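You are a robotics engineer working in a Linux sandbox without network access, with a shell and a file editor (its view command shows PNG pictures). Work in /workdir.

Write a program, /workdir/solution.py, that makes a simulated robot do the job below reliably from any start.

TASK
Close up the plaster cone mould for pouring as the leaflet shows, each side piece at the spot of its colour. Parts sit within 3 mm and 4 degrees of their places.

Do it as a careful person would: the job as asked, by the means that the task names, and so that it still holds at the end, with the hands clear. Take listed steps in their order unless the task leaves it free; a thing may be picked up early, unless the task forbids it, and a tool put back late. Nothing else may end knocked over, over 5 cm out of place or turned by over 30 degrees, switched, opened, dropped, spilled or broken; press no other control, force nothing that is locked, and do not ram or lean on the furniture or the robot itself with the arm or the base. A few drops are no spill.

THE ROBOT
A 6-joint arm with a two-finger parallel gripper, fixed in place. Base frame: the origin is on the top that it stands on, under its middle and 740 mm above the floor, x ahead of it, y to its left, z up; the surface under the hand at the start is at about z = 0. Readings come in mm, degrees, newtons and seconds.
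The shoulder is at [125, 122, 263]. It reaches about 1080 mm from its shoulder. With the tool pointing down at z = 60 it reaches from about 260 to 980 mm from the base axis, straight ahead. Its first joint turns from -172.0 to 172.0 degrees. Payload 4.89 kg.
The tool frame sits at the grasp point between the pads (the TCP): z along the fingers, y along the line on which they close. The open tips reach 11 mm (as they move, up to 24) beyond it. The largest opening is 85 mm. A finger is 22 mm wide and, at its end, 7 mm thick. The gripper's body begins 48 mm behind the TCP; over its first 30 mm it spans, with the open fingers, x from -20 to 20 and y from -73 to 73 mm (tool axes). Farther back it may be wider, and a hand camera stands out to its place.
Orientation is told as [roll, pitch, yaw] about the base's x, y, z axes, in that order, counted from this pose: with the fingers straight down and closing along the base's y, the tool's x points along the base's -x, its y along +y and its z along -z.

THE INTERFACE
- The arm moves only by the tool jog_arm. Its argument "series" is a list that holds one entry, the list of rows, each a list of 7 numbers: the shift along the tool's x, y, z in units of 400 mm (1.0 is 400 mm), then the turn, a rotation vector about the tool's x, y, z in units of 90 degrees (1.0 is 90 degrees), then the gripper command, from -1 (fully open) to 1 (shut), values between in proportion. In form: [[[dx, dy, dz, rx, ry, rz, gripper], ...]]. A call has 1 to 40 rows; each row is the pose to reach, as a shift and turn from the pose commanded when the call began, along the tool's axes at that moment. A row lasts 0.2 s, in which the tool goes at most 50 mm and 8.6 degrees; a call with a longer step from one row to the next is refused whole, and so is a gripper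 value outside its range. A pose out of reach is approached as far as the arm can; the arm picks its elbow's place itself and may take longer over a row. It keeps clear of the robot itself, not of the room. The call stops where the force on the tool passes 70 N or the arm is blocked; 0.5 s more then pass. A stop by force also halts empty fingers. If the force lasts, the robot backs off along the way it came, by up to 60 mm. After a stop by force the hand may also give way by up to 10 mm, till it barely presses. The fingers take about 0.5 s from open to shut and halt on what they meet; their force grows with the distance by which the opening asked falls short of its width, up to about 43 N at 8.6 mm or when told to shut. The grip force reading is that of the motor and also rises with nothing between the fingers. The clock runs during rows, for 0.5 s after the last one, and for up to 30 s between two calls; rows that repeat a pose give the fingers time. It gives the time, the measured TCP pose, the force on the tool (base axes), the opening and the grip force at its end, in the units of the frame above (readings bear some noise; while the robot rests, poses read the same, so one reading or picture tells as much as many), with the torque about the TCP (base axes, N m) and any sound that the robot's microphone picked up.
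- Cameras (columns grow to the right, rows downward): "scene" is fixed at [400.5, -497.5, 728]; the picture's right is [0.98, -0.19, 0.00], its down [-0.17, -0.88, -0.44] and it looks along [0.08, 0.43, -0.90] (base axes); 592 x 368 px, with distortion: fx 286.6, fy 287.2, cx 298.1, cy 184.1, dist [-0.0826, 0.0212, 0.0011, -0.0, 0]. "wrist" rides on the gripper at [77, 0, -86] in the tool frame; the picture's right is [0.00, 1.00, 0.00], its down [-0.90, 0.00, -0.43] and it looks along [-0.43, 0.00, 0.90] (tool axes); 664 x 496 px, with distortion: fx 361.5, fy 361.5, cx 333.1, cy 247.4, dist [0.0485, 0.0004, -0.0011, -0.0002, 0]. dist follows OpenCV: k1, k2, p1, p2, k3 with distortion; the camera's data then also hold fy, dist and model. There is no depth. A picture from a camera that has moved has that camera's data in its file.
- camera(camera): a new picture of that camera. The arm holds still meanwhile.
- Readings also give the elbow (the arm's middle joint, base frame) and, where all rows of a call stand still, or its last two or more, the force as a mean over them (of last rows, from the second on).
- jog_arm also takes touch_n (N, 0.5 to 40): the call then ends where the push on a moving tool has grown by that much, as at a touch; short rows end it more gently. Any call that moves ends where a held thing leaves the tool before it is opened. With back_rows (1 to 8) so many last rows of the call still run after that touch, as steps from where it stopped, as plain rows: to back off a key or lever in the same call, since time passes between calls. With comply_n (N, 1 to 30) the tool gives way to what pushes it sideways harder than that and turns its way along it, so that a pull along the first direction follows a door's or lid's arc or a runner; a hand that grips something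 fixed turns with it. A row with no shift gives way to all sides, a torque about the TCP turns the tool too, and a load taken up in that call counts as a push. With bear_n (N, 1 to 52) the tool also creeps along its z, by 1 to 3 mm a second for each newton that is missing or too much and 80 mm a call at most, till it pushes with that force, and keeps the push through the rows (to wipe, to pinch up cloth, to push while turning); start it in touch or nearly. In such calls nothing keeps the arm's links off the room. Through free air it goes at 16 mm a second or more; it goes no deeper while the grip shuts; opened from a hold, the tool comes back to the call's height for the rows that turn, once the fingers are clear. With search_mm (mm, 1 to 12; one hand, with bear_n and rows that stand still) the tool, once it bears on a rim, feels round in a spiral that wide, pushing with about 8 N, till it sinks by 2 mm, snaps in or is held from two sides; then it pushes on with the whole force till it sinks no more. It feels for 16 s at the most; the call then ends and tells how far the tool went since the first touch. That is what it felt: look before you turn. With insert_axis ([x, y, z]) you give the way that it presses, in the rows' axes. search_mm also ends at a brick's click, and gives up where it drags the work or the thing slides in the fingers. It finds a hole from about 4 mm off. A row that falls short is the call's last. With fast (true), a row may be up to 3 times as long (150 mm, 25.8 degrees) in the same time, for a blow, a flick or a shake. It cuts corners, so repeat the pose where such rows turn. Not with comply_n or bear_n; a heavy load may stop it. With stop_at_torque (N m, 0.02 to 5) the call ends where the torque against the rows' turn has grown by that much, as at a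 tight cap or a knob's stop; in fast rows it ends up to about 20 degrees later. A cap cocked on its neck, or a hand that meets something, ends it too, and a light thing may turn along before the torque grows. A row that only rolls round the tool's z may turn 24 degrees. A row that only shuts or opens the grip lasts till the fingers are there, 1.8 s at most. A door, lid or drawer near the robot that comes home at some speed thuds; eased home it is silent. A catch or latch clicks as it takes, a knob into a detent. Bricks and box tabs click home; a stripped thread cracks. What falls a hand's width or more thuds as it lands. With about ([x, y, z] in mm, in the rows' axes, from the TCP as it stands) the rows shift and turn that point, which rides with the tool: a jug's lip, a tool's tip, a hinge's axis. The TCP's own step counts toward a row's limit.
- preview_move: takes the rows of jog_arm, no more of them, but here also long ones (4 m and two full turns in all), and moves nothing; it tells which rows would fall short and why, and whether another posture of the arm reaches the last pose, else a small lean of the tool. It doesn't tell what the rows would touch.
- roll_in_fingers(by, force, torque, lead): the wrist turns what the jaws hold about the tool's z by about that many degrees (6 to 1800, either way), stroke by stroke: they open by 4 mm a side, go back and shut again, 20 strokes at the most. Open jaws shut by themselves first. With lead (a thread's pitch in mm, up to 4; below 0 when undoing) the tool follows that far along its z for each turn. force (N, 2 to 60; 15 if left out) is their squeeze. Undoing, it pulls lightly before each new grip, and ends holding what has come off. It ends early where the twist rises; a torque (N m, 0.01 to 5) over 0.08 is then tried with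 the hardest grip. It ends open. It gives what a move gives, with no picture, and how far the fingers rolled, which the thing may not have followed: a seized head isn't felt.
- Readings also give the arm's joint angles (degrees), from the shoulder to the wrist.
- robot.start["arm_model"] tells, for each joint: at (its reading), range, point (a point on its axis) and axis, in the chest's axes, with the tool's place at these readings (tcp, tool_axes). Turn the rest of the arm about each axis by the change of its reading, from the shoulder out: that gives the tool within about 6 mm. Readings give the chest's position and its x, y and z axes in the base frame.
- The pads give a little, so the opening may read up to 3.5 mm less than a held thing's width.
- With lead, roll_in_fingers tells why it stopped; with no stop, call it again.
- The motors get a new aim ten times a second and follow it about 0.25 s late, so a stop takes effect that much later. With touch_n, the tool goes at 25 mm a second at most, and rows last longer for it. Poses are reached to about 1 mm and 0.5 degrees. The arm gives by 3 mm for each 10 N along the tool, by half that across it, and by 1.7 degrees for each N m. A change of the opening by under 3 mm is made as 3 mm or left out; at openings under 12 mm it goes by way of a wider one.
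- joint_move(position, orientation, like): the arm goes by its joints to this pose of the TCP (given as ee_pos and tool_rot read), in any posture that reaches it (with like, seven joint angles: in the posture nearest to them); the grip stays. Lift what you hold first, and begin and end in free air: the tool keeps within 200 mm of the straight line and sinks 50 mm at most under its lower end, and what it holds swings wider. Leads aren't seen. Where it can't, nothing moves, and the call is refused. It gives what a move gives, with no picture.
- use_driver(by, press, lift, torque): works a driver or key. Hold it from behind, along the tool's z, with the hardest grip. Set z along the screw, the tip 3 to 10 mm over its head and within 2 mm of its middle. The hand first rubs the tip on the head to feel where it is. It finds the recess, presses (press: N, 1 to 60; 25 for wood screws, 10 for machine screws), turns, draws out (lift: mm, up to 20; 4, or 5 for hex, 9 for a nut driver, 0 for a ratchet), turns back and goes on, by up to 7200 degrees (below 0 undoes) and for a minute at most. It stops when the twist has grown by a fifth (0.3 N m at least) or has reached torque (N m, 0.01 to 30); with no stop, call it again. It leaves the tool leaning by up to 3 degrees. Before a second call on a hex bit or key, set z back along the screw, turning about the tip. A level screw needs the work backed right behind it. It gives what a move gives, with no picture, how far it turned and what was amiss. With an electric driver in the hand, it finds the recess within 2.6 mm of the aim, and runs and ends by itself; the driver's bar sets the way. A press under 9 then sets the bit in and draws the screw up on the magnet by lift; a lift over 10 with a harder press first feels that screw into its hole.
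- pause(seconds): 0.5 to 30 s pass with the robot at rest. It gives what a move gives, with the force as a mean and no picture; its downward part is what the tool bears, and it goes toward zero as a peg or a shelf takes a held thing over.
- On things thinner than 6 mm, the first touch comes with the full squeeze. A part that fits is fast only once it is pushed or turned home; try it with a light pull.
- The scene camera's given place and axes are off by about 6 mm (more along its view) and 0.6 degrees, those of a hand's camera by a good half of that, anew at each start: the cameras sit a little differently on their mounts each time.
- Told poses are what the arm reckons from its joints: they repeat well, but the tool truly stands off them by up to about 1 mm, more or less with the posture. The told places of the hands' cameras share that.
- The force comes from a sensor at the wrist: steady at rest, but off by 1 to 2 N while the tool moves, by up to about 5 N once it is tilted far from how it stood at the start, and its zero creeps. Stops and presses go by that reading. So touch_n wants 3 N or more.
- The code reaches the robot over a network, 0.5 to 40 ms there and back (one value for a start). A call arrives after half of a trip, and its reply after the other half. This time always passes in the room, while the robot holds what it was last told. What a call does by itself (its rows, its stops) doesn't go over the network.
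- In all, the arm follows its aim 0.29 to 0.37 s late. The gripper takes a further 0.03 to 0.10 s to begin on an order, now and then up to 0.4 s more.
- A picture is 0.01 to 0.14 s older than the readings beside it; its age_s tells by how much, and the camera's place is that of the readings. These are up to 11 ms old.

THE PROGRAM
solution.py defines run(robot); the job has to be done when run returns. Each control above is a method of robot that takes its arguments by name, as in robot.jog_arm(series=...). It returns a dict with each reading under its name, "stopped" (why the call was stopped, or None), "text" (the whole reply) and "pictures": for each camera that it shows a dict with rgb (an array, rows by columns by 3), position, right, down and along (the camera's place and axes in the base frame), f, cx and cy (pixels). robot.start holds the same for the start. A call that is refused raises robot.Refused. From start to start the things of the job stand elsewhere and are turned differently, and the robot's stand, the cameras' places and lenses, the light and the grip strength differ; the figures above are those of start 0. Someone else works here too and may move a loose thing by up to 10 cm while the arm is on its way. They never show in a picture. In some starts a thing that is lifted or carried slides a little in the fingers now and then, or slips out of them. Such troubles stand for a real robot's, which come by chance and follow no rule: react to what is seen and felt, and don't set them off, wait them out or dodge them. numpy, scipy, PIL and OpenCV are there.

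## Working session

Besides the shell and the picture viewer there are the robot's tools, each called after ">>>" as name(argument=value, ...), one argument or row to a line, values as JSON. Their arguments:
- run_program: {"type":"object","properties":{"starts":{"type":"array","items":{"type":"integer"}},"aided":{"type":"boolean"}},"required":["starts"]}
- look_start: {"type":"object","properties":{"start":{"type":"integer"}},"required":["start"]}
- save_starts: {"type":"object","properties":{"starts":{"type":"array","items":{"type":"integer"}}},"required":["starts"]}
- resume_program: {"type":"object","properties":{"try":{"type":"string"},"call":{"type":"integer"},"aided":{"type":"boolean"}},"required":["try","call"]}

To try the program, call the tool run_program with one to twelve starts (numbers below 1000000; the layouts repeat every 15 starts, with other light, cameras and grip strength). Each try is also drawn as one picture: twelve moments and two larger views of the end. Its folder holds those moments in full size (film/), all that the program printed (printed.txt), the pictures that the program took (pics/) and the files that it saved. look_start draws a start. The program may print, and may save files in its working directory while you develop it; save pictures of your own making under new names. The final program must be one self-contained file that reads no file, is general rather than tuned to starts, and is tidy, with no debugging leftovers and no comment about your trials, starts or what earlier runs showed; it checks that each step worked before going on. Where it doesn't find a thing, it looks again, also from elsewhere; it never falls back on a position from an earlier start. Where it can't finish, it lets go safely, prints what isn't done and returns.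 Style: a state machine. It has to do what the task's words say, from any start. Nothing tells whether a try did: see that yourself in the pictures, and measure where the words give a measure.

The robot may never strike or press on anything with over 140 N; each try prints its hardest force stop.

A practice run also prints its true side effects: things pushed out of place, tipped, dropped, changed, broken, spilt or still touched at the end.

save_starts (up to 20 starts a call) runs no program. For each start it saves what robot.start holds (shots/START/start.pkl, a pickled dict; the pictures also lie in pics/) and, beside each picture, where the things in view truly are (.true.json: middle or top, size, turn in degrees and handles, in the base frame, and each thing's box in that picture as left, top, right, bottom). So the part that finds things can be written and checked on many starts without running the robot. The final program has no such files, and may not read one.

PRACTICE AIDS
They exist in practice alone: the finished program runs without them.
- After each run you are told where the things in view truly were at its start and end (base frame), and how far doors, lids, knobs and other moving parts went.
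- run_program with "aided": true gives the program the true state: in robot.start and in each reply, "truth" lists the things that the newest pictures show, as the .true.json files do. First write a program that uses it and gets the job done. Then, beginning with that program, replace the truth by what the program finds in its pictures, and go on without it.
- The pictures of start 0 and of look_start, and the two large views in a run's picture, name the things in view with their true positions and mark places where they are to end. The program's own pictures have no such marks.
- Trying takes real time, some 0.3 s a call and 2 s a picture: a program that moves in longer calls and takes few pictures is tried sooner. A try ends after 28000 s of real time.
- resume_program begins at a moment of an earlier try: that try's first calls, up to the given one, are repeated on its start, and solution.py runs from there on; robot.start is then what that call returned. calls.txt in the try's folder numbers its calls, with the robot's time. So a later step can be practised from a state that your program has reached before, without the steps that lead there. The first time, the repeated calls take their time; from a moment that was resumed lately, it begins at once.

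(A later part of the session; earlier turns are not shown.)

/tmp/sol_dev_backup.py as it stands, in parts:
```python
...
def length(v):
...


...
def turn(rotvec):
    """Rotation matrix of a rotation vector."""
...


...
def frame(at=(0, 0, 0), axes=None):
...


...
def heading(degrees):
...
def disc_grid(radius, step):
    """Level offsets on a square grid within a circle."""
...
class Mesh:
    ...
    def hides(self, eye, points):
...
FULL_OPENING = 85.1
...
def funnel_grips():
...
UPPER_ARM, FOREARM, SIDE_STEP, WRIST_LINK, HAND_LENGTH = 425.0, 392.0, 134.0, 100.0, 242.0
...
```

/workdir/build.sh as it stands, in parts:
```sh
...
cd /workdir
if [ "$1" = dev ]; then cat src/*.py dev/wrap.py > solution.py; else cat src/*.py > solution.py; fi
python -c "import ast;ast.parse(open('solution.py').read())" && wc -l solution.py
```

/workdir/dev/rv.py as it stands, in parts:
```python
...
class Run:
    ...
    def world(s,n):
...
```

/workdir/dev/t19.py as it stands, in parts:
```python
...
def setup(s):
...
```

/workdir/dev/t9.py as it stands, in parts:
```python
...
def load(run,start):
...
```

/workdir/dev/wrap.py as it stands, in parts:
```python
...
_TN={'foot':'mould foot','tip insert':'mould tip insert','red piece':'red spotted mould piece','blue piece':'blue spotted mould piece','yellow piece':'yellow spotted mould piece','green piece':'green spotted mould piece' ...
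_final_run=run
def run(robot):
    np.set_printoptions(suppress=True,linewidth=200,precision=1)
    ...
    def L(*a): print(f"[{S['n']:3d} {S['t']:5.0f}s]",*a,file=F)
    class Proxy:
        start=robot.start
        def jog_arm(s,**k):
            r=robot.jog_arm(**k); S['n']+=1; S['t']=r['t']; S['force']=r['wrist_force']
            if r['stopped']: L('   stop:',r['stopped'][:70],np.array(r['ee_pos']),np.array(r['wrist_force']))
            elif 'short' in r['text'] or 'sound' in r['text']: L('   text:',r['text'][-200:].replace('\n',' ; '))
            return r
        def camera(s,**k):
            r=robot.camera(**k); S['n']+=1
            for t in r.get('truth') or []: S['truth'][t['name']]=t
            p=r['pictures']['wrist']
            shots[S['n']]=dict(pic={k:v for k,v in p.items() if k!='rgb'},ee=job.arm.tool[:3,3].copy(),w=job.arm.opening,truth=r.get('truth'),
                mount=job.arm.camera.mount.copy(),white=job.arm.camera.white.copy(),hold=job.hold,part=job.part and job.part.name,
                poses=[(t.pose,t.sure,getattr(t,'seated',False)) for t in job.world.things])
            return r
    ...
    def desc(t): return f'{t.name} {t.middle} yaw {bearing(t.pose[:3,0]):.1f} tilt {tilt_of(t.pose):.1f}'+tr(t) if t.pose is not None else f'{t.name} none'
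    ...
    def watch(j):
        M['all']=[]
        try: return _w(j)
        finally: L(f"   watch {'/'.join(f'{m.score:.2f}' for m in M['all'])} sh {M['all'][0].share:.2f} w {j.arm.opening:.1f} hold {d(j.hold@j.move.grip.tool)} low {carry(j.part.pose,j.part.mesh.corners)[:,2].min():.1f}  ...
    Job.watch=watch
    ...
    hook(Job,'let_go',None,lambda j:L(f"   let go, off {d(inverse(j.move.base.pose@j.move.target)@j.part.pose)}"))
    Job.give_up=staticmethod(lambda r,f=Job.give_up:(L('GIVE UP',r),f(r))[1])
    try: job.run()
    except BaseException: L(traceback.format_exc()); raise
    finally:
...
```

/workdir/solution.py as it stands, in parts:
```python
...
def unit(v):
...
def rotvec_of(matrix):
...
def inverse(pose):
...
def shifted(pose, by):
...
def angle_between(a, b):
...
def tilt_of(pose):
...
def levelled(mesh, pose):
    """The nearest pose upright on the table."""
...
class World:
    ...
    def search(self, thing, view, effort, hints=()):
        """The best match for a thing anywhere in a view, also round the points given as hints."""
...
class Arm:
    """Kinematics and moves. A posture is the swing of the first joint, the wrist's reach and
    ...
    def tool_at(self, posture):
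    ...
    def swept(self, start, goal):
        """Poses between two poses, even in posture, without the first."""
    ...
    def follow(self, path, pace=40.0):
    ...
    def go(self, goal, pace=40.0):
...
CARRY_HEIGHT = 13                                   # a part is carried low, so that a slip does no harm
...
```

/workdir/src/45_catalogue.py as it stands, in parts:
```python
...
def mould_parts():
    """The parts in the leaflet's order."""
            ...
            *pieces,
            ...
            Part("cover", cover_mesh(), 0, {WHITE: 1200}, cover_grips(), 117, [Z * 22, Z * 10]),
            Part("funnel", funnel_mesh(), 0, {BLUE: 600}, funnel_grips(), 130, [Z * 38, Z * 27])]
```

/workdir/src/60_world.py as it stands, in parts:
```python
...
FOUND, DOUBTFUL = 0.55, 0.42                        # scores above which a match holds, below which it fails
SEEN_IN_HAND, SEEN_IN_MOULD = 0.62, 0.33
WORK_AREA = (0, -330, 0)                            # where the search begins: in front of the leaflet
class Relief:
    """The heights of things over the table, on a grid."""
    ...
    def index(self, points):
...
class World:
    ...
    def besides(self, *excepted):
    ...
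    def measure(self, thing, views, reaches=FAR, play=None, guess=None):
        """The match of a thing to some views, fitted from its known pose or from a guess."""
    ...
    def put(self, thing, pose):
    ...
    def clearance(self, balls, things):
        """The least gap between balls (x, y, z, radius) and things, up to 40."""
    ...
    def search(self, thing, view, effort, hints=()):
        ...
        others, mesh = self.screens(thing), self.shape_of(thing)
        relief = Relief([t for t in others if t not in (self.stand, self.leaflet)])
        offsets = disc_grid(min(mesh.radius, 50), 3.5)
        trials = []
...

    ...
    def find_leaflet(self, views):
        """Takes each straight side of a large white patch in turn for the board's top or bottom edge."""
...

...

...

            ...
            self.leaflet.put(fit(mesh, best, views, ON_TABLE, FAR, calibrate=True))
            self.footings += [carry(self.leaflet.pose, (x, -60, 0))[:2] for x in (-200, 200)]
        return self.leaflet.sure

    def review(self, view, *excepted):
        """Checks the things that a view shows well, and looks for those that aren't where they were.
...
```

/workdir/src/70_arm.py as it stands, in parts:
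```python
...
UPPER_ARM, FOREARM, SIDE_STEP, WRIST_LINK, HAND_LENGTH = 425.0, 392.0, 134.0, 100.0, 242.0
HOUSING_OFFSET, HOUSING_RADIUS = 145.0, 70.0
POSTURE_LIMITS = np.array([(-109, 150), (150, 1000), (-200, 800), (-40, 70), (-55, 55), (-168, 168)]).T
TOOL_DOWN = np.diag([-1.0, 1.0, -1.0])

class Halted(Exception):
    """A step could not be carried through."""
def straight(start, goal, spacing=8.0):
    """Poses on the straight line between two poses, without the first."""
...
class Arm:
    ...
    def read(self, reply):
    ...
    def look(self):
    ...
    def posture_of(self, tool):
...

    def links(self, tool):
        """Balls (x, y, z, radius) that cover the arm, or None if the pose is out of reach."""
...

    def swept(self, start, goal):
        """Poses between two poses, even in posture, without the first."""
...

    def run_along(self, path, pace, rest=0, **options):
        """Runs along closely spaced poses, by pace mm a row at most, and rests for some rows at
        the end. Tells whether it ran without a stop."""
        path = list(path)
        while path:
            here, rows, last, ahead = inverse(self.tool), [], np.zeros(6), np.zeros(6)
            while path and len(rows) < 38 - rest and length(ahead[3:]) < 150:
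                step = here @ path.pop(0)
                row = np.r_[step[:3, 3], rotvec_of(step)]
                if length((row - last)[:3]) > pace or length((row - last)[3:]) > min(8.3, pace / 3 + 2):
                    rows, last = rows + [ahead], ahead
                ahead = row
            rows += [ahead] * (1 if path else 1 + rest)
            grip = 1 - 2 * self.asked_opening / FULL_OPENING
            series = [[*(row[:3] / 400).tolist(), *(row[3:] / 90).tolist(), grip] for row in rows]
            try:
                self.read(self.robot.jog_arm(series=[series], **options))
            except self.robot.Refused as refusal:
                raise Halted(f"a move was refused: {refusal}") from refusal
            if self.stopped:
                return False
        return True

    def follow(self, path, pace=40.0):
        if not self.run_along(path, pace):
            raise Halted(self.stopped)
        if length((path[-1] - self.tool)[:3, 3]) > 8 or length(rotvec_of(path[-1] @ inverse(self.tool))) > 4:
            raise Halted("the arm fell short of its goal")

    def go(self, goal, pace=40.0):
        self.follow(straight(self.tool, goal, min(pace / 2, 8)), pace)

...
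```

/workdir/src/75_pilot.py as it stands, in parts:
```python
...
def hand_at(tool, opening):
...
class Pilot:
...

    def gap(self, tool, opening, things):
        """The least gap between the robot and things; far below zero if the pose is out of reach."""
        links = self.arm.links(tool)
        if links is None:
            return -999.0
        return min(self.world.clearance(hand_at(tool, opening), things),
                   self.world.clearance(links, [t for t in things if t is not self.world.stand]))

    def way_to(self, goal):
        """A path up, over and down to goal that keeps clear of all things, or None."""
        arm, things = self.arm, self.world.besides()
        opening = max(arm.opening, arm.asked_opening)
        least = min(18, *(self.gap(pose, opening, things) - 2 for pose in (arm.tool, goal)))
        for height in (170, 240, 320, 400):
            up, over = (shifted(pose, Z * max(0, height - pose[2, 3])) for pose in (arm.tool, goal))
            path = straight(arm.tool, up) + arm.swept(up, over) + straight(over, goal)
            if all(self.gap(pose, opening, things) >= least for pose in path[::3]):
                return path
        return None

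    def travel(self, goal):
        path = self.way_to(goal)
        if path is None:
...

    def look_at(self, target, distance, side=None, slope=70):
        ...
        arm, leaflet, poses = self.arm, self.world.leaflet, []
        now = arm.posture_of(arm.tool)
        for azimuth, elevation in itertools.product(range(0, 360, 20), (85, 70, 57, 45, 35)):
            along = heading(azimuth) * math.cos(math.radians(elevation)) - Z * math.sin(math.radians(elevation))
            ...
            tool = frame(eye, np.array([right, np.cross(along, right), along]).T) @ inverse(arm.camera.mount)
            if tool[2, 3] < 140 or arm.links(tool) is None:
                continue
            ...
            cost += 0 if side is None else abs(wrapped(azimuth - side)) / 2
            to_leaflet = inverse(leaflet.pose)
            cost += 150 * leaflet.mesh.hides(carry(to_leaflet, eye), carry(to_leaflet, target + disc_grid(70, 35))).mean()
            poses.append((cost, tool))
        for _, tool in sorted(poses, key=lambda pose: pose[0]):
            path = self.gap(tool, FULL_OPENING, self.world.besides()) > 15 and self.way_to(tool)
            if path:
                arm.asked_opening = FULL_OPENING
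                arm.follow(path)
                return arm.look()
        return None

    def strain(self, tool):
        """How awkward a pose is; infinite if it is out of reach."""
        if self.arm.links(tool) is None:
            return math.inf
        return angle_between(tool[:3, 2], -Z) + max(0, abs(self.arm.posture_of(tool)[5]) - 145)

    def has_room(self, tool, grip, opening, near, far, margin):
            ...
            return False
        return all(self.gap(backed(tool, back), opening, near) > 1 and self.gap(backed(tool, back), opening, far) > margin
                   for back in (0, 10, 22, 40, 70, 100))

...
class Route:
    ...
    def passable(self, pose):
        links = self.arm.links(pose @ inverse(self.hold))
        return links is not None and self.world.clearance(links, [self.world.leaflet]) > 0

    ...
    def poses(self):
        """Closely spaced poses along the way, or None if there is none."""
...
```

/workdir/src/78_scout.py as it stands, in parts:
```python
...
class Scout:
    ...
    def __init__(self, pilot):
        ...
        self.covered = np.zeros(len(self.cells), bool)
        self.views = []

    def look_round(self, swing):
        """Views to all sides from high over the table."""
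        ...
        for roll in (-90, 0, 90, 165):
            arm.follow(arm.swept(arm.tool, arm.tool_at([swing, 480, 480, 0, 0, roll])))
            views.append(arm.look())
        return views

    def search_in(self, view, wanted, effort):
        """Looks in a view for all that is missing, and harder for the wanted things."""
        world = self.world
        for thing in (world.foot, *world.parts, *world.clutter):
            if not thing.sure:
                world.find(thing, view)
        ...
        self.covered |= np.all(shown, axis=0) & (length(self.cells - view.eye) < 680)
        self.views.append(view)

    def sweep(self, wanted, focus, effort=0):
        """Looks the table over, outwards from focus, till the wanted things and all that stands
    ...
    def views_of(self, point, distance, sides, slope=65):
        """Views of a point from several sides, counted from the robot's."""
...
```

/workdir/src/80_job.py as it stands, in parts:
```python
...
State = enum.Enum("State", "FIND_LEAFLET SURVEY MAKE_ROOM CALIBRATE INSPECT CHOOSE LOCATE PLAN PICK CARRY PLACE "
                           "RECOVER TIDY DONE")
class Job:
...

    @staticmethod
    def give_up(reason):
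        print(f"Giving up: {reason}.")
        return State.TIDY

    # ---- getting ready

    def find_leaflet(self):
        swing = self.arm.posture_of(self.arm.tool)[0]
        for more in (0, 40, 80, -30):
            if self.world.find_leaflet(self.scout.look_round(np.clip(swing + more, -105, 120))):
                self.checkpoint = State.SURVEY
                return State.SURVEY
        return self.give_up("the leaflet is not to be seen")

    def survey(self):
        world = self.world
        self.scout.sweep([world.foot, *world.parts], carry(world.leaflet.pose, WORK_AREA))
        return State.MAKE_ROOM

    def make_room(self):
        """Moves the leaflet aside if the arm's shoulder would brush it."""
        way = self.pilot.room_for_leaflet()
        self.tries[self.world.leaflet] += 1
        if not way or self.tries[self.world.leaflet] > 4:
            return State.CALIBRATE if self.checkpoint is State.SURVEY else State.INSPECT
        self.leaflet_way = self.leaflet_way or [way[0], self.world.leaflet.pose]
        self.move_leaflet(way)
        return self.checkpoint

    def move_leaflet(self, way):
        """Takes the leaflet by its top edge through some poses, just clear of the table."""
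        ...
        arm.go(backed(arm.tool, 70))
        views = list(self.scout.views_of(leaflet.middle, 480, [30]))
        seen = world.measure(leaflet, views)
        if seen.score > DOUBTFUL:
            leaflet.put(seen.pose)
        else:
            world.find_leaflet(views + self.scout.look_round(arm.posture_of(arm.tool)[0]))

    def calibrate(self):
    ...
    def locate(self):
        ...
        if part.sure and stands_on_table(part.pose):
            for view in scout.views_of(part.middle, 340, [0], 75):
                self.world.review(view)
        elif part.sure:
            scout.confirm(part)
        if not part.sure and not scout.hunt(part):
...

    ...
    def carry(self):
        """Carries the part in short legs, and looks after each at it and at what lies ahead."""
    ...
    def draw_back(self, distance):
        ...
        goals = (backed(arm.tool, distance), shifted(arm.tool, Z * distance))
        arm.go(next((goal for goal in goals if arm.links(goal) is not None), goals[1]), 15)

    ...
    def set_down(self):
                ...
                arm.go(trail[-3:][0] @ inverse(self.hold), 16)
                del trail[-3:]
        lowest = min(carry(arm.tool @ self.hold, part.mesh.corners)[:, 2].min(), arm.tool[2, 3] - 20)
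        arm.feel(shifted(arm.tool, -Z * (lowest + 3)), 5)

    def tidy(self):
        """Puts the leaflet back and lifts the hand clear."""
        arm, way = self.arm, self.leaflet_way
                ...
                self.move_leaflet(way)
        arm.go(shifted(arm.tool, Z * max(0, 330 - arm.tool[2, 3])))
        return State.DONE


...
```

```bash
cd /workdir && cat src/*.py > solution.py; cat >> solution.py <<'E'

import re,pickle
def run(robot):
    arm=Arm(robot); out={}
    arm.go(shifted(arm.tool, Z * max(0, 430 - arm.tool[2, 3])))
    for swing in list(range(-105,151,15)):
        try: arm.follow(arm.swept(arm.tool,arm.tool_at([swing,600,400,0,0,0])))
        except Halted as e: print(swing,'halt',e); continue
        line=[]
        for pitch in (0,-30,30):
          for h in (0,100,200,300,400,500):
            reaches=list(range(600,120,-15))
            rows=[]
            for r in reaches:
                st=inverse(arm.tool)@arm.tool_at([swing,r,h,pitch,0,0]); rows.append([*(st[:3,3]/400).tolist(),*(rotvec_of(st)/90).tolist(),-1])
            t=robot.preview_move(series=[rows])['text']
            m=re.search(r'\(row (\d+): ([^;]*);',t)
            out[swing,pitch,h]=(reaches[int(m[1])-1],m[2]) if m else (0,'')
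            line.append(out[swing,pitch,h][0])
        print(swing,line)
    print(set(v[1] for v in out.values()))
    pickle.dump(out,open('reach.pkl','wb'))
E
```

```text
(no output)
```

>>> run_program(
  starts=[1],
)

```text
start 1: the program ran to its end; ended at 42 s after 307 calls; force stops 0; side effects: none; picture: runs/020_start1/film.png
truly, at the start (base frame, mm): mould foot middle [532.0, 31.0, 18.0], turned -60.0 degrees; mould tip insert middle [759.0, 230.0, 12.0], turned 133.0 degrees; red spotted mould piece middle [355.0, -22.0, 48.0], turned 95.0 degrees; blue spotted mould piece middle [715.0, 102.0, 48.0], turned 80.0 degrees; yellow spotted mould piece middle [572.0, 258.0, 48.0], turned 122.0 degrees; green spotted mould piece middle [523.0, -179.0, 48.0], turned 72.0 degrees; mould hoop middle [301.0, -191.0, 9.0], turned 4.0 degrees; mould cover middle [714.0, 331.0, 18.0], turned 6.0 degrees; pouring funnel middle [844.0, 194.0, 31.0], turned 180.0 degrees; leaflet middle [385.0, 317.0, 133.0], turned 38.0 degrees; drilled block middle [805.0, 155.0, 16.0], turned 64.0 degrees
truly, at the end (base frame, mm): mould foot middle [532.0, 31.0, 18.0], turned -60.0 degrees; mould tip insert middle [759.0, 230.0, 12.0], turned 133.0 degrees; red spotted mould piece middle [355.0, -22.0, 48.0], turned 95.0 degrees; blue spotted mould piece middle [715.0, 102.0, 48.0], turned 80.0 degrees; yellow spotted mould piece middle [572.0, 258.0, 48.0], turned 122.0 degrees; green spotted mould piece middle [523.0, -179.0, 48.0], turned 72.0 degrees; mould hoop middle [301.0, -191.0, 9.0], turned 4.0 degrees; mould cover middle [714.0, 331.0, 18.0], turned 6.0 degrees; pouring funnel middle [844.0, 194.0, 31.0], turned 180.0 degrees
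-105 [270, 210, 150, 0, 0, 0, 315, 225, 210, 135, 0, 390, 225, 225, 0, 0, 0, 0]
-90 [240, 210, 150, 0, 0, 0, 330, 225, 210, 135, 0, 0, 210, 225, 0, 0, 0, 0]
-75 [240, 210, 150, 0, 0, 0, 240, 225, 210, 135, 0, 0, 225, 225, 0, 0, 0, 0]
-60 [240, 210, 150, 0, 0, 0, 225, 225, 210, 135, 0, 0, 225, 225, 135, 0, 0, 0]
-45 [240, 210, 150, 0, 0, 0, 225, 225, 210, 135, 0, 0, 225, 225, 0, 0, 0, 0]
-30 [240, 195, 150, 0, 0, 0, 225, 225, 195, 0, 0, 0, 210, 225, 0, 0, 0, 0]
-15 [240, 210, 150, 0, 0, 0, 225, 225, 195, 135, 0, 0, 210, 225, 0, 0, 0, 0]
0 [240, 210, 150, 0, 0, 0, 225, 225, 195, 135, 0, 0, 210, 225, 0, 0, 0, 0]
15 [240, 210, 150, 0, 0, 0, 240, 225, 195, 135, 0, 0, 210, 225, 0, 0, 0, 0]
30 [240, 210, 225, 255, 255, 240, 255, 225, 240, 255, 240, 210, 210, 225, 195, 240, 255, 240]
45 [240, 210, 300, 345, 360, 345, 225, 240, 315, 345, 345, 315, 210, 225, 240, 315, 345, 345]
60 [240, 210, 300, 345, 360, 360, 225, 255, 315, 345, 345, 330, 225, 225, 255, 315, 345, 345]
75 [240, 225, 315, 360, 375, 360, 225, 270, 330, 360, 360, 345, 225, 225, 270, 330, 360, 360]
90 [240, 240, 345, 390, 405, 405, 240, 285, 360, 390, 390, 375, 210, 225, 285, 360, 390, 390]
105 [240, 285, 375, 435, 450, 450, 270, 330, 405, 435, 435, 420, 225, 225, 330, 405, 435, 435]
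120 [240, 330, 420, 480, 495, 495, 315, 375, 450, 480, 480, 465, 210, 225, 375, 450, 480, 480]
135 halt the arm fell short of its goal
150 halt the arm fell short of its goal
{'', "the arm would meet the robot's body"}
```

```bash
cd /workdir/dev && cat > t22.py <<'E'
from lib import *
out=pickle.load(open('/workdir/runs/020_start1/reach.pkl','rb'))
for sw in (15,30,45,60,75,90,105,120):
    l=[]
    for (s,p,h),(r,_) in out.items():
        if s!=sw or h<200 or r==0: continue
        r+=7
        w=np.array([r,0,h])-WRIST_LINK*heading(p)[[0,2,1]]; span=length(w)
        rise=math.acos((UPPER_ARM**2+span**2-FOREARM**2)/(2*UPPER_ARM*span))
        e=turn(-Y*math.degrees(rise))@w*UPPER_ARM/span
        l.append(round(e[0]))
    m=turn(-Z*sw)@np.array([-140,-168,0])
    print(sw,'mast in swing frame',m[:2].round(),l)
E
python t22.py
```

```text
15 mast in swing frame [-179. -126.] [-329, -268, -328]
30 mast in swing frame [-205.  -75.] [-226, -225, -228, -220, -214, -216, -222, -216, -209, -214, -216, -222]
45 mast in swing frame [-218.  -20.] [-127, -125, -125, -128, -124, -122, -124, -129, -141, -124, -122, -124]
60 mast in swing frame [-215.   37.] [-127, -125, -125, -114, -124, -122, -124, -115, -120, -124, -122, -124]
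75 mast in swing frame [-199.   92.] [-108, -109, -110, -114, -107, -107, -110, -102, -100, -107, -107, -110]
90 mast in swing frame [-168.  140.] [-73, -77, -80, -72, -73, -76, -80, -74, -82, -73, -76, -80]
105 mast in swing frame [-126.  179.] [-40, -30, -34, -28, -26, -30, -36, -31, -30, -26, -30, -36]
120 mast in swing frame [-75. 205.] [6, 15, 11, 17, 19, 16, 9, 14, 16, 19, 16, 9]
```

View /workdir/runs/020_start1/film.png

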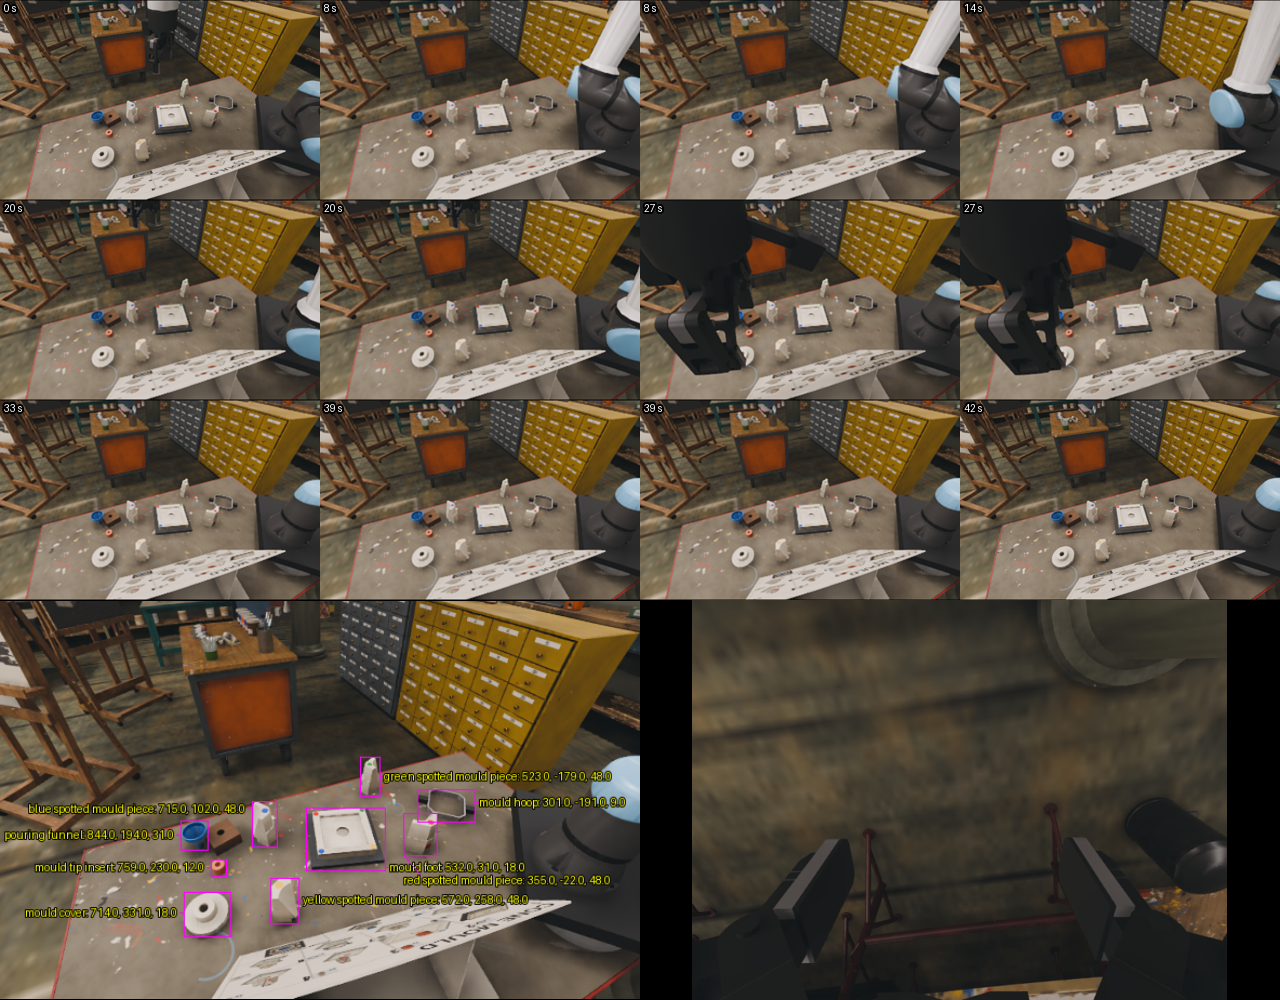

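```bash
cd /workdir && python - <<'E'
import re
def sub(f,a,b,n=1):
    s=open(f).read(); assert s.count(a)>=1,(f,a); 
    if n==1: assert s.count(a)==1,(f,a,s.count(a))
    open(f,'w').write(s.replace(a,b))
sub('src/45_catalogue.py','funnel_grips(), 130, [Z * 38, Z * 27])','funnel_grips(), 127, [Z * 41, Z * 30])')
# arm
sub('src/70_arm.py','''HOUSING_OFFSET, HOUSING_RADIUS = 145.0, 70.0
POSTURE_LIMITS = np.array([(-109, 150),''','''HOUSING_OFFSET, HOUSING_RADIUS = 145.0, 70.0
MAST, MAST_CLEARANCE = np.array([-80.0, -168.0, 0.0]), 103.0
POSTURE_LIMITS = np.array([(-109, 122),''')
s=open('src/70_arm.py').read()
a=s.index('    def links(self, tool):'); b=s.index('    def swept(')
s=s[:a]+'''    @staticmethod
    def joints_at(posture):
        """The elbow and the forearm's end, from the shoulder, in the plane of the swing."""
        _, reach, height, pitch = posture[:4]
        wrist = np.array([reach, 0, height]) - WRIST_LINK * heading(pitch)[[0, 2, 1]]
        span = length(wrist)
        rise = math.acos(min(1, (UPPER_ARM ** 2 + span ** 2 - FOREARM ** 2) / (2 * UPPER_ARM * span)))
        return turn(-Y * math.degrees(rise)) @ wrist * UPPER_ARM / span, wrist

    def reaches(self, tool):
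        """Whether the arm gets to a pose without meeting the robot's body or its mast."""
        posture = self.posture_of(tool)
        swing, reach, height, pitch = posture[:4]
        elbow, wrist = self.joints_at(posture)
        mast = turn(-Z * swing) @ (MAST - self.shoulder)
        return (200 < length(wrist) < 808 and (posture == np.clip(posture, *POSTURE_LIMITS)).all()
                and wrist[0] > np.interp(wrist[2], (-100, 0, 80, 200), (180, 170, 140, 85))
                and (height > 350 or reach > 240 - 1.3 * pitch)
                and (mast[0] > 0 or math.hypot(max(elbow[0] - mast[0], 0), min(mast[1], 0)) > MAST_CLEARANCE))

    def links(self, tool):
        """Balls (x, y, z, radius) that cover the arm."""
        posture = self.posture_of(tool)
        elbow, wrist = self.joints_at(posture)
        parts = np.arange(1, 9)[:, None] / 8
        middles = np.vstack([Y * HOUSING_OFFSET, wrist + Y * 30, wrist + Y * SIDE_STEP,
                             elbow * parts + Y * 138, wrist + (elbow - wrist) * parts])
        return np.c_[carry(frame(self.shoulder, turn(Z * posture[0])), middles),
                     [HOUSING_RADIUS, 62, 62] + [60] * 8 + [52] * 8]

'''+s[b:]
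a=s.index('    def run_along('); b=s.index('    def go(')
s=s[:a]+'''    def run_along(self, path, pace, rest=0, **options):
        """Runs along closely spaced poses, by pace mm a row at most, and rests for some rows at
        the end. Tells whether it got there; if not, stopped tells why."""
        path = list(path)
        while path:
            path[:1] = straight(self.tool, path[0], min(pace / 2, 8))
            here, rows, last, ahead = inverse(self.tool), [], np.zeros(6), np.zeros(6)
            while path and len(rows) < 38 - rest and length(ahead[3:]) < 150:
                aim = path.pop(0)
                row = np.r_[carry(here, aim[:3, 3]), rotvec_of(here @ aim)]
                if length((row - last)[:3]) > pace or length((row - last)[3:]) > min(8.3, pace / 3 + 2):
                    rows, last = rows + [ahead], ahead
                ahead = row
            rows += [ahead] * (1 if path else 1 + rest)
            grip = 1 - 2 * self.asked_opening / FULL_OPENING
            series = [[*(row[:3] / 400).tolist(), *(row[3:] / 90).tolist(), grip] for row in rows]
            try:
                self.read(self.robot.jog_arm(series=[series], **options))
            except self.robot.Refused as refusal:
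                self.stopped = f"a move was refused: {refusal}"
            if length((aim - self.tool)[:3, 3]) > 8 or length(rotvec_of(aim @ inverse(self.tool))) > 4:
                self.stopped = self.stopped or "the arm fell short of its goal"
            if self.stopped:
                return False
        return True

    def follow(self, path, pace=40.0):
        if not self.run_along(path, pace):
            raise Halted(self.stopped)

'''+s[b:]
open('src/70_arm.py','w').write(s)
# pilot
s=open('src/75_pilot.py').read()
a=s.index('    def gap('); b=s.index('    def travel(')
s=s[:a]+'''    def gap(self, tool, opening, things):
        """The least gap between the robot and things."""
        return min(self.world.clearance(hand_at(tool, opening), things),
                   self.world.clearance(self.arm.links(tool), [t for t in things if t is not self.world.stand]))

    def way_to(self, goal):
        """A path up, over and down to goal that is in reach and clear of all things, or None."""
        arm, things = self.arm, self.world.besides()
        opening = max(arm.opening, arm.asked_opening)
        least = min(18, *(self.gap(pose, opening, things) - 2 for pose in (arm.tool, goal)))
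        for height in (170, 240, 320, 400):
            up, over = (shifted(pose, Z * max(0, height - pose[2, 3])) for pose in (arm.tool, goal))
            for via in ([], [arm.stretched(up), arm.stretched(over)]):
                corners = [up, *via, over]
                path = (straight(arm.tool, up) + [pose for a, b in zip(corners, corners[1:]) for pose in arm.swept(a, b)]
                        + straight(over, goal))
                if (all(map(arm.reaches, path[6::3]))
                        and all(self.gap(pose, opening, things) >= least for pose in path[::3])):
                    return path
        return None

'''+s[b:]
open('src/75_pilot.py','w').write(s)
sub('src/70_arm.py','''    def swept(''','''    def stretched(self, tool):
        """The same pose, but with the arm reaching well out."""
        return self.tool_at(np.maximum(self.posture_of(tool), (-180, 500, -999, -180, -180, -180)))

    def swept(''')
sub('src/75_pilot.py','if tool[2, 3] < 140 or arm.links(tool) is None:','if tool[2, 3] < 140 or not arm.reaches(tool):')
sub('src/75_pilot.py','''            to_leaflet = inverse(leaflet.pose)
            cost += 150 * leaflet.mesh.hides(carry(to_leaflet, eye), carry(to_leaflet, target + disc_grid(70, 35))).mean()
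            poses.append((cost, tool))
        for _, tool in sorted(poses, key=lambda pose: pose[0]):
            path = self.gap(tool, FULL_OPENING, self.world.besides()) > 15 and self.way_to(tool)
            if path:
                arm.asked_opening = FULL_OPENING
                arm.follow(path)
                return arm.look()
        return None
''','''            cost += 150 * leaflet.mesh.hides(carry(to_leaflet, eye), surroundings).mean()
            poses.append((cost, tool))
        free = (tool for _, tool in sorted(poses, key=lambda pose: pose[0])
                if self.gap(tool, FULL_OPENING, self.world.besides()) > 15)
        for path in filter(None, map(self.way_to, itertools.islice(free, 15))):
            arm.asked_opening = FULL_OPENING
            arm.run_along(path, 40)
            return arm.look()
        return None
''')
sub('src/75_pilot.py','''        now = arm.posture_of(arm.tool)
''','''        now, to_leaflet = arm.posture_of(arm.tool), inverse(leaflet.pose)
        surroundings = carry(to_leaflet, target + disc_grid(70, 35))
''')
sub('src/75_pilot.py','''        if self.arm.links(tool) is None:
            return math.inf''','''        if not self.arm.reaches(tool):
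            return math.inf''')
sub('src/75_pilot.py','''        return all(self.gap(backed(tool, back), opening, near) > 1 and self.gap(backed(tool, back), opening, far) > margin
                   for back in (0, 10, 22, 40, 70, 100))''','''        return all(self.arm.reaches(pose) and self.gap(pose, opening, near) > 1 and self.gap(pose, opening, far) > margin
                   for pose in (backed(tool, back) for back in (0, 10, 22, 40, 70, 100)))''')
sub('src/75_pilot.py','''        links = self.arm.links(pose @ inverse(self.hold))
        return links is not None and self.world.clearance(links, [self.world.leaflet]) > 0''','''        tool = pose @ inverse(self.hold)
        return self.arm.reaches(tool) and self.world.clearance(self.arm.links(tool), [self.world.leaflet]) > 0''')
sub('src/80_job.py','''        arm.go(next((goal for goal in goals if arm.links(goal) is not None), goals[1]), 15)''','''        arm.run_along([next(filter(arm.reaches, goals), goals[1])], 15)''')
sub('src/80_job.py','''        arm.go(shifted(arm.tool, Z * max(0, 330 - arm.tool[2, 3])))
        return State.DONE''','''        arm.run_along([shifted(arm.tool, Z * max(0, 330 - arm.tool[2, 3]))], 40)
        return State.DONE''')
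sub('src/60_world.py','SEEN_IN_HAND, SEEN_IN_MOULD = 0.62, 0.33','SEEN_IN_HAND = 0.62')
sub('src/60_world.py','''        relief = Relief([t for t in others if t not in (self.stand, self.leaflet)])''','''        relief = Relief([t for t in others if t in self.mould or effort and t not in (self.stand, self.leaflet)])''')
sub('src/78_scout.py','''        self.views = []
''','')
sub('src/78_scout.py','''        self.views.append(view)
''','')
sub('dev/wrap.py','''        start=robot.start
''','''        start=robot.start; Refused=robot.Refused
''')
sub('dev/wrap.py','''L('   text:',r['text'][-200:].replace('\\n',' ; '))''','''L('   text:',[l for l in r['text'].split('\\n') if 'short' in l or 'sound' in l],np.array(r['ee_pos']),np.array(r['joint angles']))''')
E
grep -n "links(" src/*.py; cat dev/t21.py dev/sv.py; cat dev/t19.py
```

```text
src/70_arm.py:79:    def links(self, tool):
src/75_pilot.py:29:                   self.world.clearance(self.arm.links(tool), [t for t in things if t is not self.world.stand]))
src/75_pilot.py:204:        return self.arm.reaches(tool) and self.world.clearance(self.arm.links(tool), [self.world.leaflet]) > 0
from rv import *
r=Run('018_start13'); ns=sorted(r.shots)[:4]; V=[r.view(n) for n in ns]
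W=r.world(sorted(r.shots)[4]); L=W.leaflet
true=frame((-4,454,0),turn(Z*107))
for p in (L.pose,true): print([tuple(np.round(match(L.mesh,p,v)[:2],2)) for v in V])
cv2.imwrite('img/z.png',grid([draw(v,[(L.mesh,L.pose),(L.mesh,true)],1) for v in V],2))
r=Run('018_start3'); x=r.shots[15]
from lib import *
RUNS={s:glob.glob(f'/workdir/runs/01[45]_start{s}')[0] for s in (105,107,108,109,111,112,113,114,115,116,117,118,119)}
def loadsv(s):
    D=pickle.load(open(RUNS[s]+'/survey.pkl','rb')); st=D['start']
    cam=Camera(st['pictures']['wrist'],frame(st['ee_pos'],rpy(st['tool_rot'])))
    V=[View(cam,x['pic'],x['ee'],x['w']) for x in D['shots']]
    truth={}
    for x in D['shots']:
        for t in x['truth']: truth[t['name']]=t
    return D,cam,V,truth
if __name__=='__main__':
    D,cam,V,truth=loadsv(int(sys.argv[1]))
    t=[cv2.resize(v.rgb[:,:,::-1],None,fx=.75,fy=.75,interpolation=cv2.INTER_AREA) for v in V]
    cv2.imwrite('img/z.png',grid(t,4))
    for n,x in truth.items(): print(n,x['centre'],x['yaw'],x.get('tilt'))
NAMES={'foot':'mould foot','insert':'mould tip insert','red':'red spotted mould piece','blue':'blue spotted mould piece','yellow':'yellow spotted mould piece','green':'green spotted mould piece','hoop':'mould hoop','cover':'mould cover','funnel':'pouring funnel','leaflet':'leaflet','block':'drilled block','cast':'plaster cone cast'}
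def tpose(t,mesh):
    R=turn(Z*t['yaw']); return frame(np.array(t['centre'])-R@mesh.middle,R)
def ortho(v,z,lo=(-300,-600),hi=(1100,600),s=1.0):
    xs=np.arange(lo[0],hi[0],s); ys=np.arange(hi[1],lo[1],-s)
    P=np.stack([*np.meshgrid(xs,ys),np.full((len(ys),len(xs)),z)],-1)
    px=v.project(P).astype(np.float32)
    return cv2.remap(v.rgb[:,:,::-1],px,None,cv2.INTER_LINEAR)
from sv import *
np.set_printoptions(suppress=True,linewidth=200,precision=1)
POSES=pickle.load(open('poses.pkl','rb'))
short={'foot':'foot','tip insert':'insert','red piece':'red','blue piece':'blue','yellow piece':'yellow','green piece':'green','hoop':'hoop','cover':'cover','funnel':'funnel','block':'block','leaflet':'leaflet'}
class R: pass
def setup(s):
    r=R(); r.start=pickle.load(open(f'/workdir/shots/{s%15}/start.pkl','rb'))
    J=Job(r); W=J.world; P=POSES[s][0]
    D,cam,V,truth=loadsv(s)
    for t in W.things:
        if short.get(t.name) in P: t.put(P[short[t.name]]); W.footings.append(t.middle[:2])
    tr=truth['leaflet']; R_=turn(Z*tr['yaw']); W.leaflet.put(frame(np.array(tr['centre'])*(1,1,0),R_))
    W.footings+=[carry(W.leaflet.pose,(x,-60,0))[:2] for x in (-200,200)]
    casts=[t for x in D['shots'] for t in x['truth'] if 'cast' in t['name']]
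    if casts: W.clutter[1].put(frame(np.array(casts[0]['centre'])*(1,1,0)))
    return J
if __name__=='__main__':
  for s in [int(a) for a in sys.argv[1:]] or RUNS:
    J=setup(s); W=J.world; t0=time.time()
    g=(J.pilot.room_for_leaflet() or [W.leaflet.pose])[-1]; print('=====',s,s%15,'leaflet shift',(inverse(W.leaflet.pose)@g)[:2,3],f'{time.time()-t0:.1f}s',[t.name for t in W.things if t.pose is None]); W.leaflet.put(g)
    for part in W.parts:
        if part.pose is None: continue
        J.part=part
        for k in range(3):
            t0=time.time()
            if J.plan() is not State.PICK: print(part.name,'FAIL',part.middle); break
            m=J.move; t1=time.time(); way=J.route(m,inverse(m.grip.tool)); t2=time.time()
            hs=[carry(p,part.mesh.corners)[:,2].min() for p in way]; L=sum(length((a-b)[:3,3]) for a,b in zip(way,way[1:]))
            goal=m.base.pose@m.target
            print(f'{part.name:13}',m.base.name[:5],part.middle[:2].round(),'open',round(m.opening-m.grip.width),'cost',m.grip.cost,'pick',J.arm.posture_of(part.pose@m.grip.tool).round(),'put',J.arm.posture_of(goal@m.grip.tool)[3:].round(),f'n {len(way)} L {L:.0f} h mean {np.mean(hs):.0f} max {max(hs):.0f}  {t1-t0:.1f}s {t2-t1:.1f}s')
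            part.put(goal)
            if m.base is W.foot: part.seated=True; break
```

```bash
cd /workdir && python - <<'E'
def sub(f,a,b):
    s=open(f).read(); assert s.count(a)==1,(f,a,s.count(a))
    open(f,'w').write(s.replace(a,b))
sub('src/78_scout.py','''arm.tool_at([swing, 480, 480, 0, 0, roll])))
            views.append(arm.look())
        return views
''','''arm.tool_at([swing, 520, 480, 0, 0, roll])))
            views.append(arm.look())
        return views

    def look_at_leaflet(self):
        """A view of the whole leaflet from its front, taken without swinging the shoulder past it."""
        arm, camera, leaflet = self.arm, self.arm.camera, self.world.leaflet
        corners, front = carry(leaflet.pose, leaflet.mesh.corners), leaflet.pose[:3, :3] @ unit([0, -1, 1])

        def fault(tool):
            lens = tool @ camera.mount
            local = carry(inverse(lens), corners)
            pixels = local[:, :2] / np.maximum(local[:, 2:], 1) * camera.focal + camera.centre
            spread = np.abs(pixels / camera.size / (0.5, 0.42) - 1).max()
            return (max(spread, 0.8) + angle_between(lens[:3, 3] - leaflet.middle, front) / 150
                    + length(lens[:3, 3] - leaflet.middle) / 3000)

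        arm.go(shifted(arm.tool, Z * max(0, 430 - arm.tool[2, 3])))
        postures = itertools.product([arm.posture_of(arm.tool)[0]], (400, 520, 640), (440, 560), (-30, 0, 30),
                                     (-40, -20, 0, 20, 40), range(-165, 166, 15))
        arm.follow(arm.swept(arm.tool, min(filter(arm.reaches, map(arm.tool_at, postures)), key=fault)))
        return arm.look()
''')
sub('src/80_job.py','''            if self.world.find_leaflet(self.scout.look_round(np.clip(swing + more, -105, 120))):
                self.checkpoint''','''            views = self.scout.look_round(np.clip(swing + more, -105, 120))
            if self.world.find_leaflet(views):
                self.world.find_leaflet(views + [self.scout.look_at_leaflet()])
                self.checkpoint''')
sub('src/80_job.py','''        views = list(self.scout.views_of(leaflet.middle, 480, [30]))
        seen = world.measure(leaflet, views)
        if seen.score > DOUBTFUL:
            leaflet.put(seen.pose)
        else:
            world.find_leaflet(views + self.scout.look_round(arm.posture_of(arm.tool)[0]))
''','''        views = list(self.scout.views_of(leaflet.middle, 480, [30]))
        seen = world.measure(leaflet, views)
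        if seen.score > DOUBTFUL:
            leaflet.put(seen.pose)
        else:
            world.find_leaflet(views + [self.scout.look_at_leaflet()])
''')
sub('src/60_world.py','''            self.footings += [carry(self.leaflet.pose, (x, -60, 0))[:2] for x in (-200, 200)]
''','')
sub('src/80_job.py','''        world = self.world
        self.scout.sweep(''','''        world = self.world
        world.footings += [carry(world.leaflet.pose, (x, -60, 0))[:2] for x in (-200, 200)]
        self.scout.sweep(''')
sub('src/80_job.py','''            for view in scout.views_of(part.middle, 340, [0], 75):
                self.world.review(view)
''','''            for view in scout.views_of(part.middle, 340, [0], 75):
                self.world.review(view)
                scout.search_in(view, [], 0)
''')
sub('src/80_job.py','''                del trail[-3:]
        lowest =''','''                del trail[-3:]
            upright = shifted(levelled(part.mesh, arm.tool @ self.hold), Z * CARRY_HEIGHT) @ inverse(self.hold)
            if (tilt_of(arm.tool @ self.hold) < 35 and arm.reaches(upright)
                    and self.pilot.gap(upright, arm.opening, world.besides(part)) > 3):
                arm.go(upright, 12)
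        lowest =''')
sub('dev/wrap.py','''    try: job.run()
''','''    if STOP_AT: setattr(Job,STOP_AT,lambda j:(L('   all:'),[L('      ',desc(t)) for t in W.things[1:]],State.DONE)[2])
    try: job.run()
''')
sub('dev/wrap.py','_final_run=run\n','STOP_AT=None\n')
E
cat > build.sh <<'E'
#!/bin/sh
cd /workdir
if [ "$1" = dev ]; then cat src/*.py dev/wrap.py > solution.py; [ -n "$2" ] && sed -i "s/^STOP_AT=None/STOP_AT='$2'/" solution.py; else cat src/*.py > solution.py; fi
python -c "import ast;ast.parse(open('solution.py').read())" && wc -l solution.py
E
cd dev && python - <<'E'
from t19 import *
for s in (105,108,113,118):
    J=setup(s); a=J.arm
    a.go=lambda *x:None; a.look=lambda:None
    a.follow=lambda p:print(s,a.posture_of(p[-1]).round())
    t=time.time(); J.scout.look_at_leaflet(); print(time.time()-t)
E
cd .. && ./build.sh dev make_room; nproc; free -g | head -2
```

```text
105 [ -28.  400.  440.    0.    0. -135.]
0.23574233055114746
108 [  34.  640.  440.  -30.   20. -165.]
0.23416781425476074
113 [-14. 400. 440.   0. -20. -90.]
0.22971415519714355
118 [  7. 400. 440. -30.  40.  75.]
0.2403125762939453
1923 solution.py
2
               total        used        free      shared  buff/cache   available
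Mem:               3           0           3           0           0           3
```

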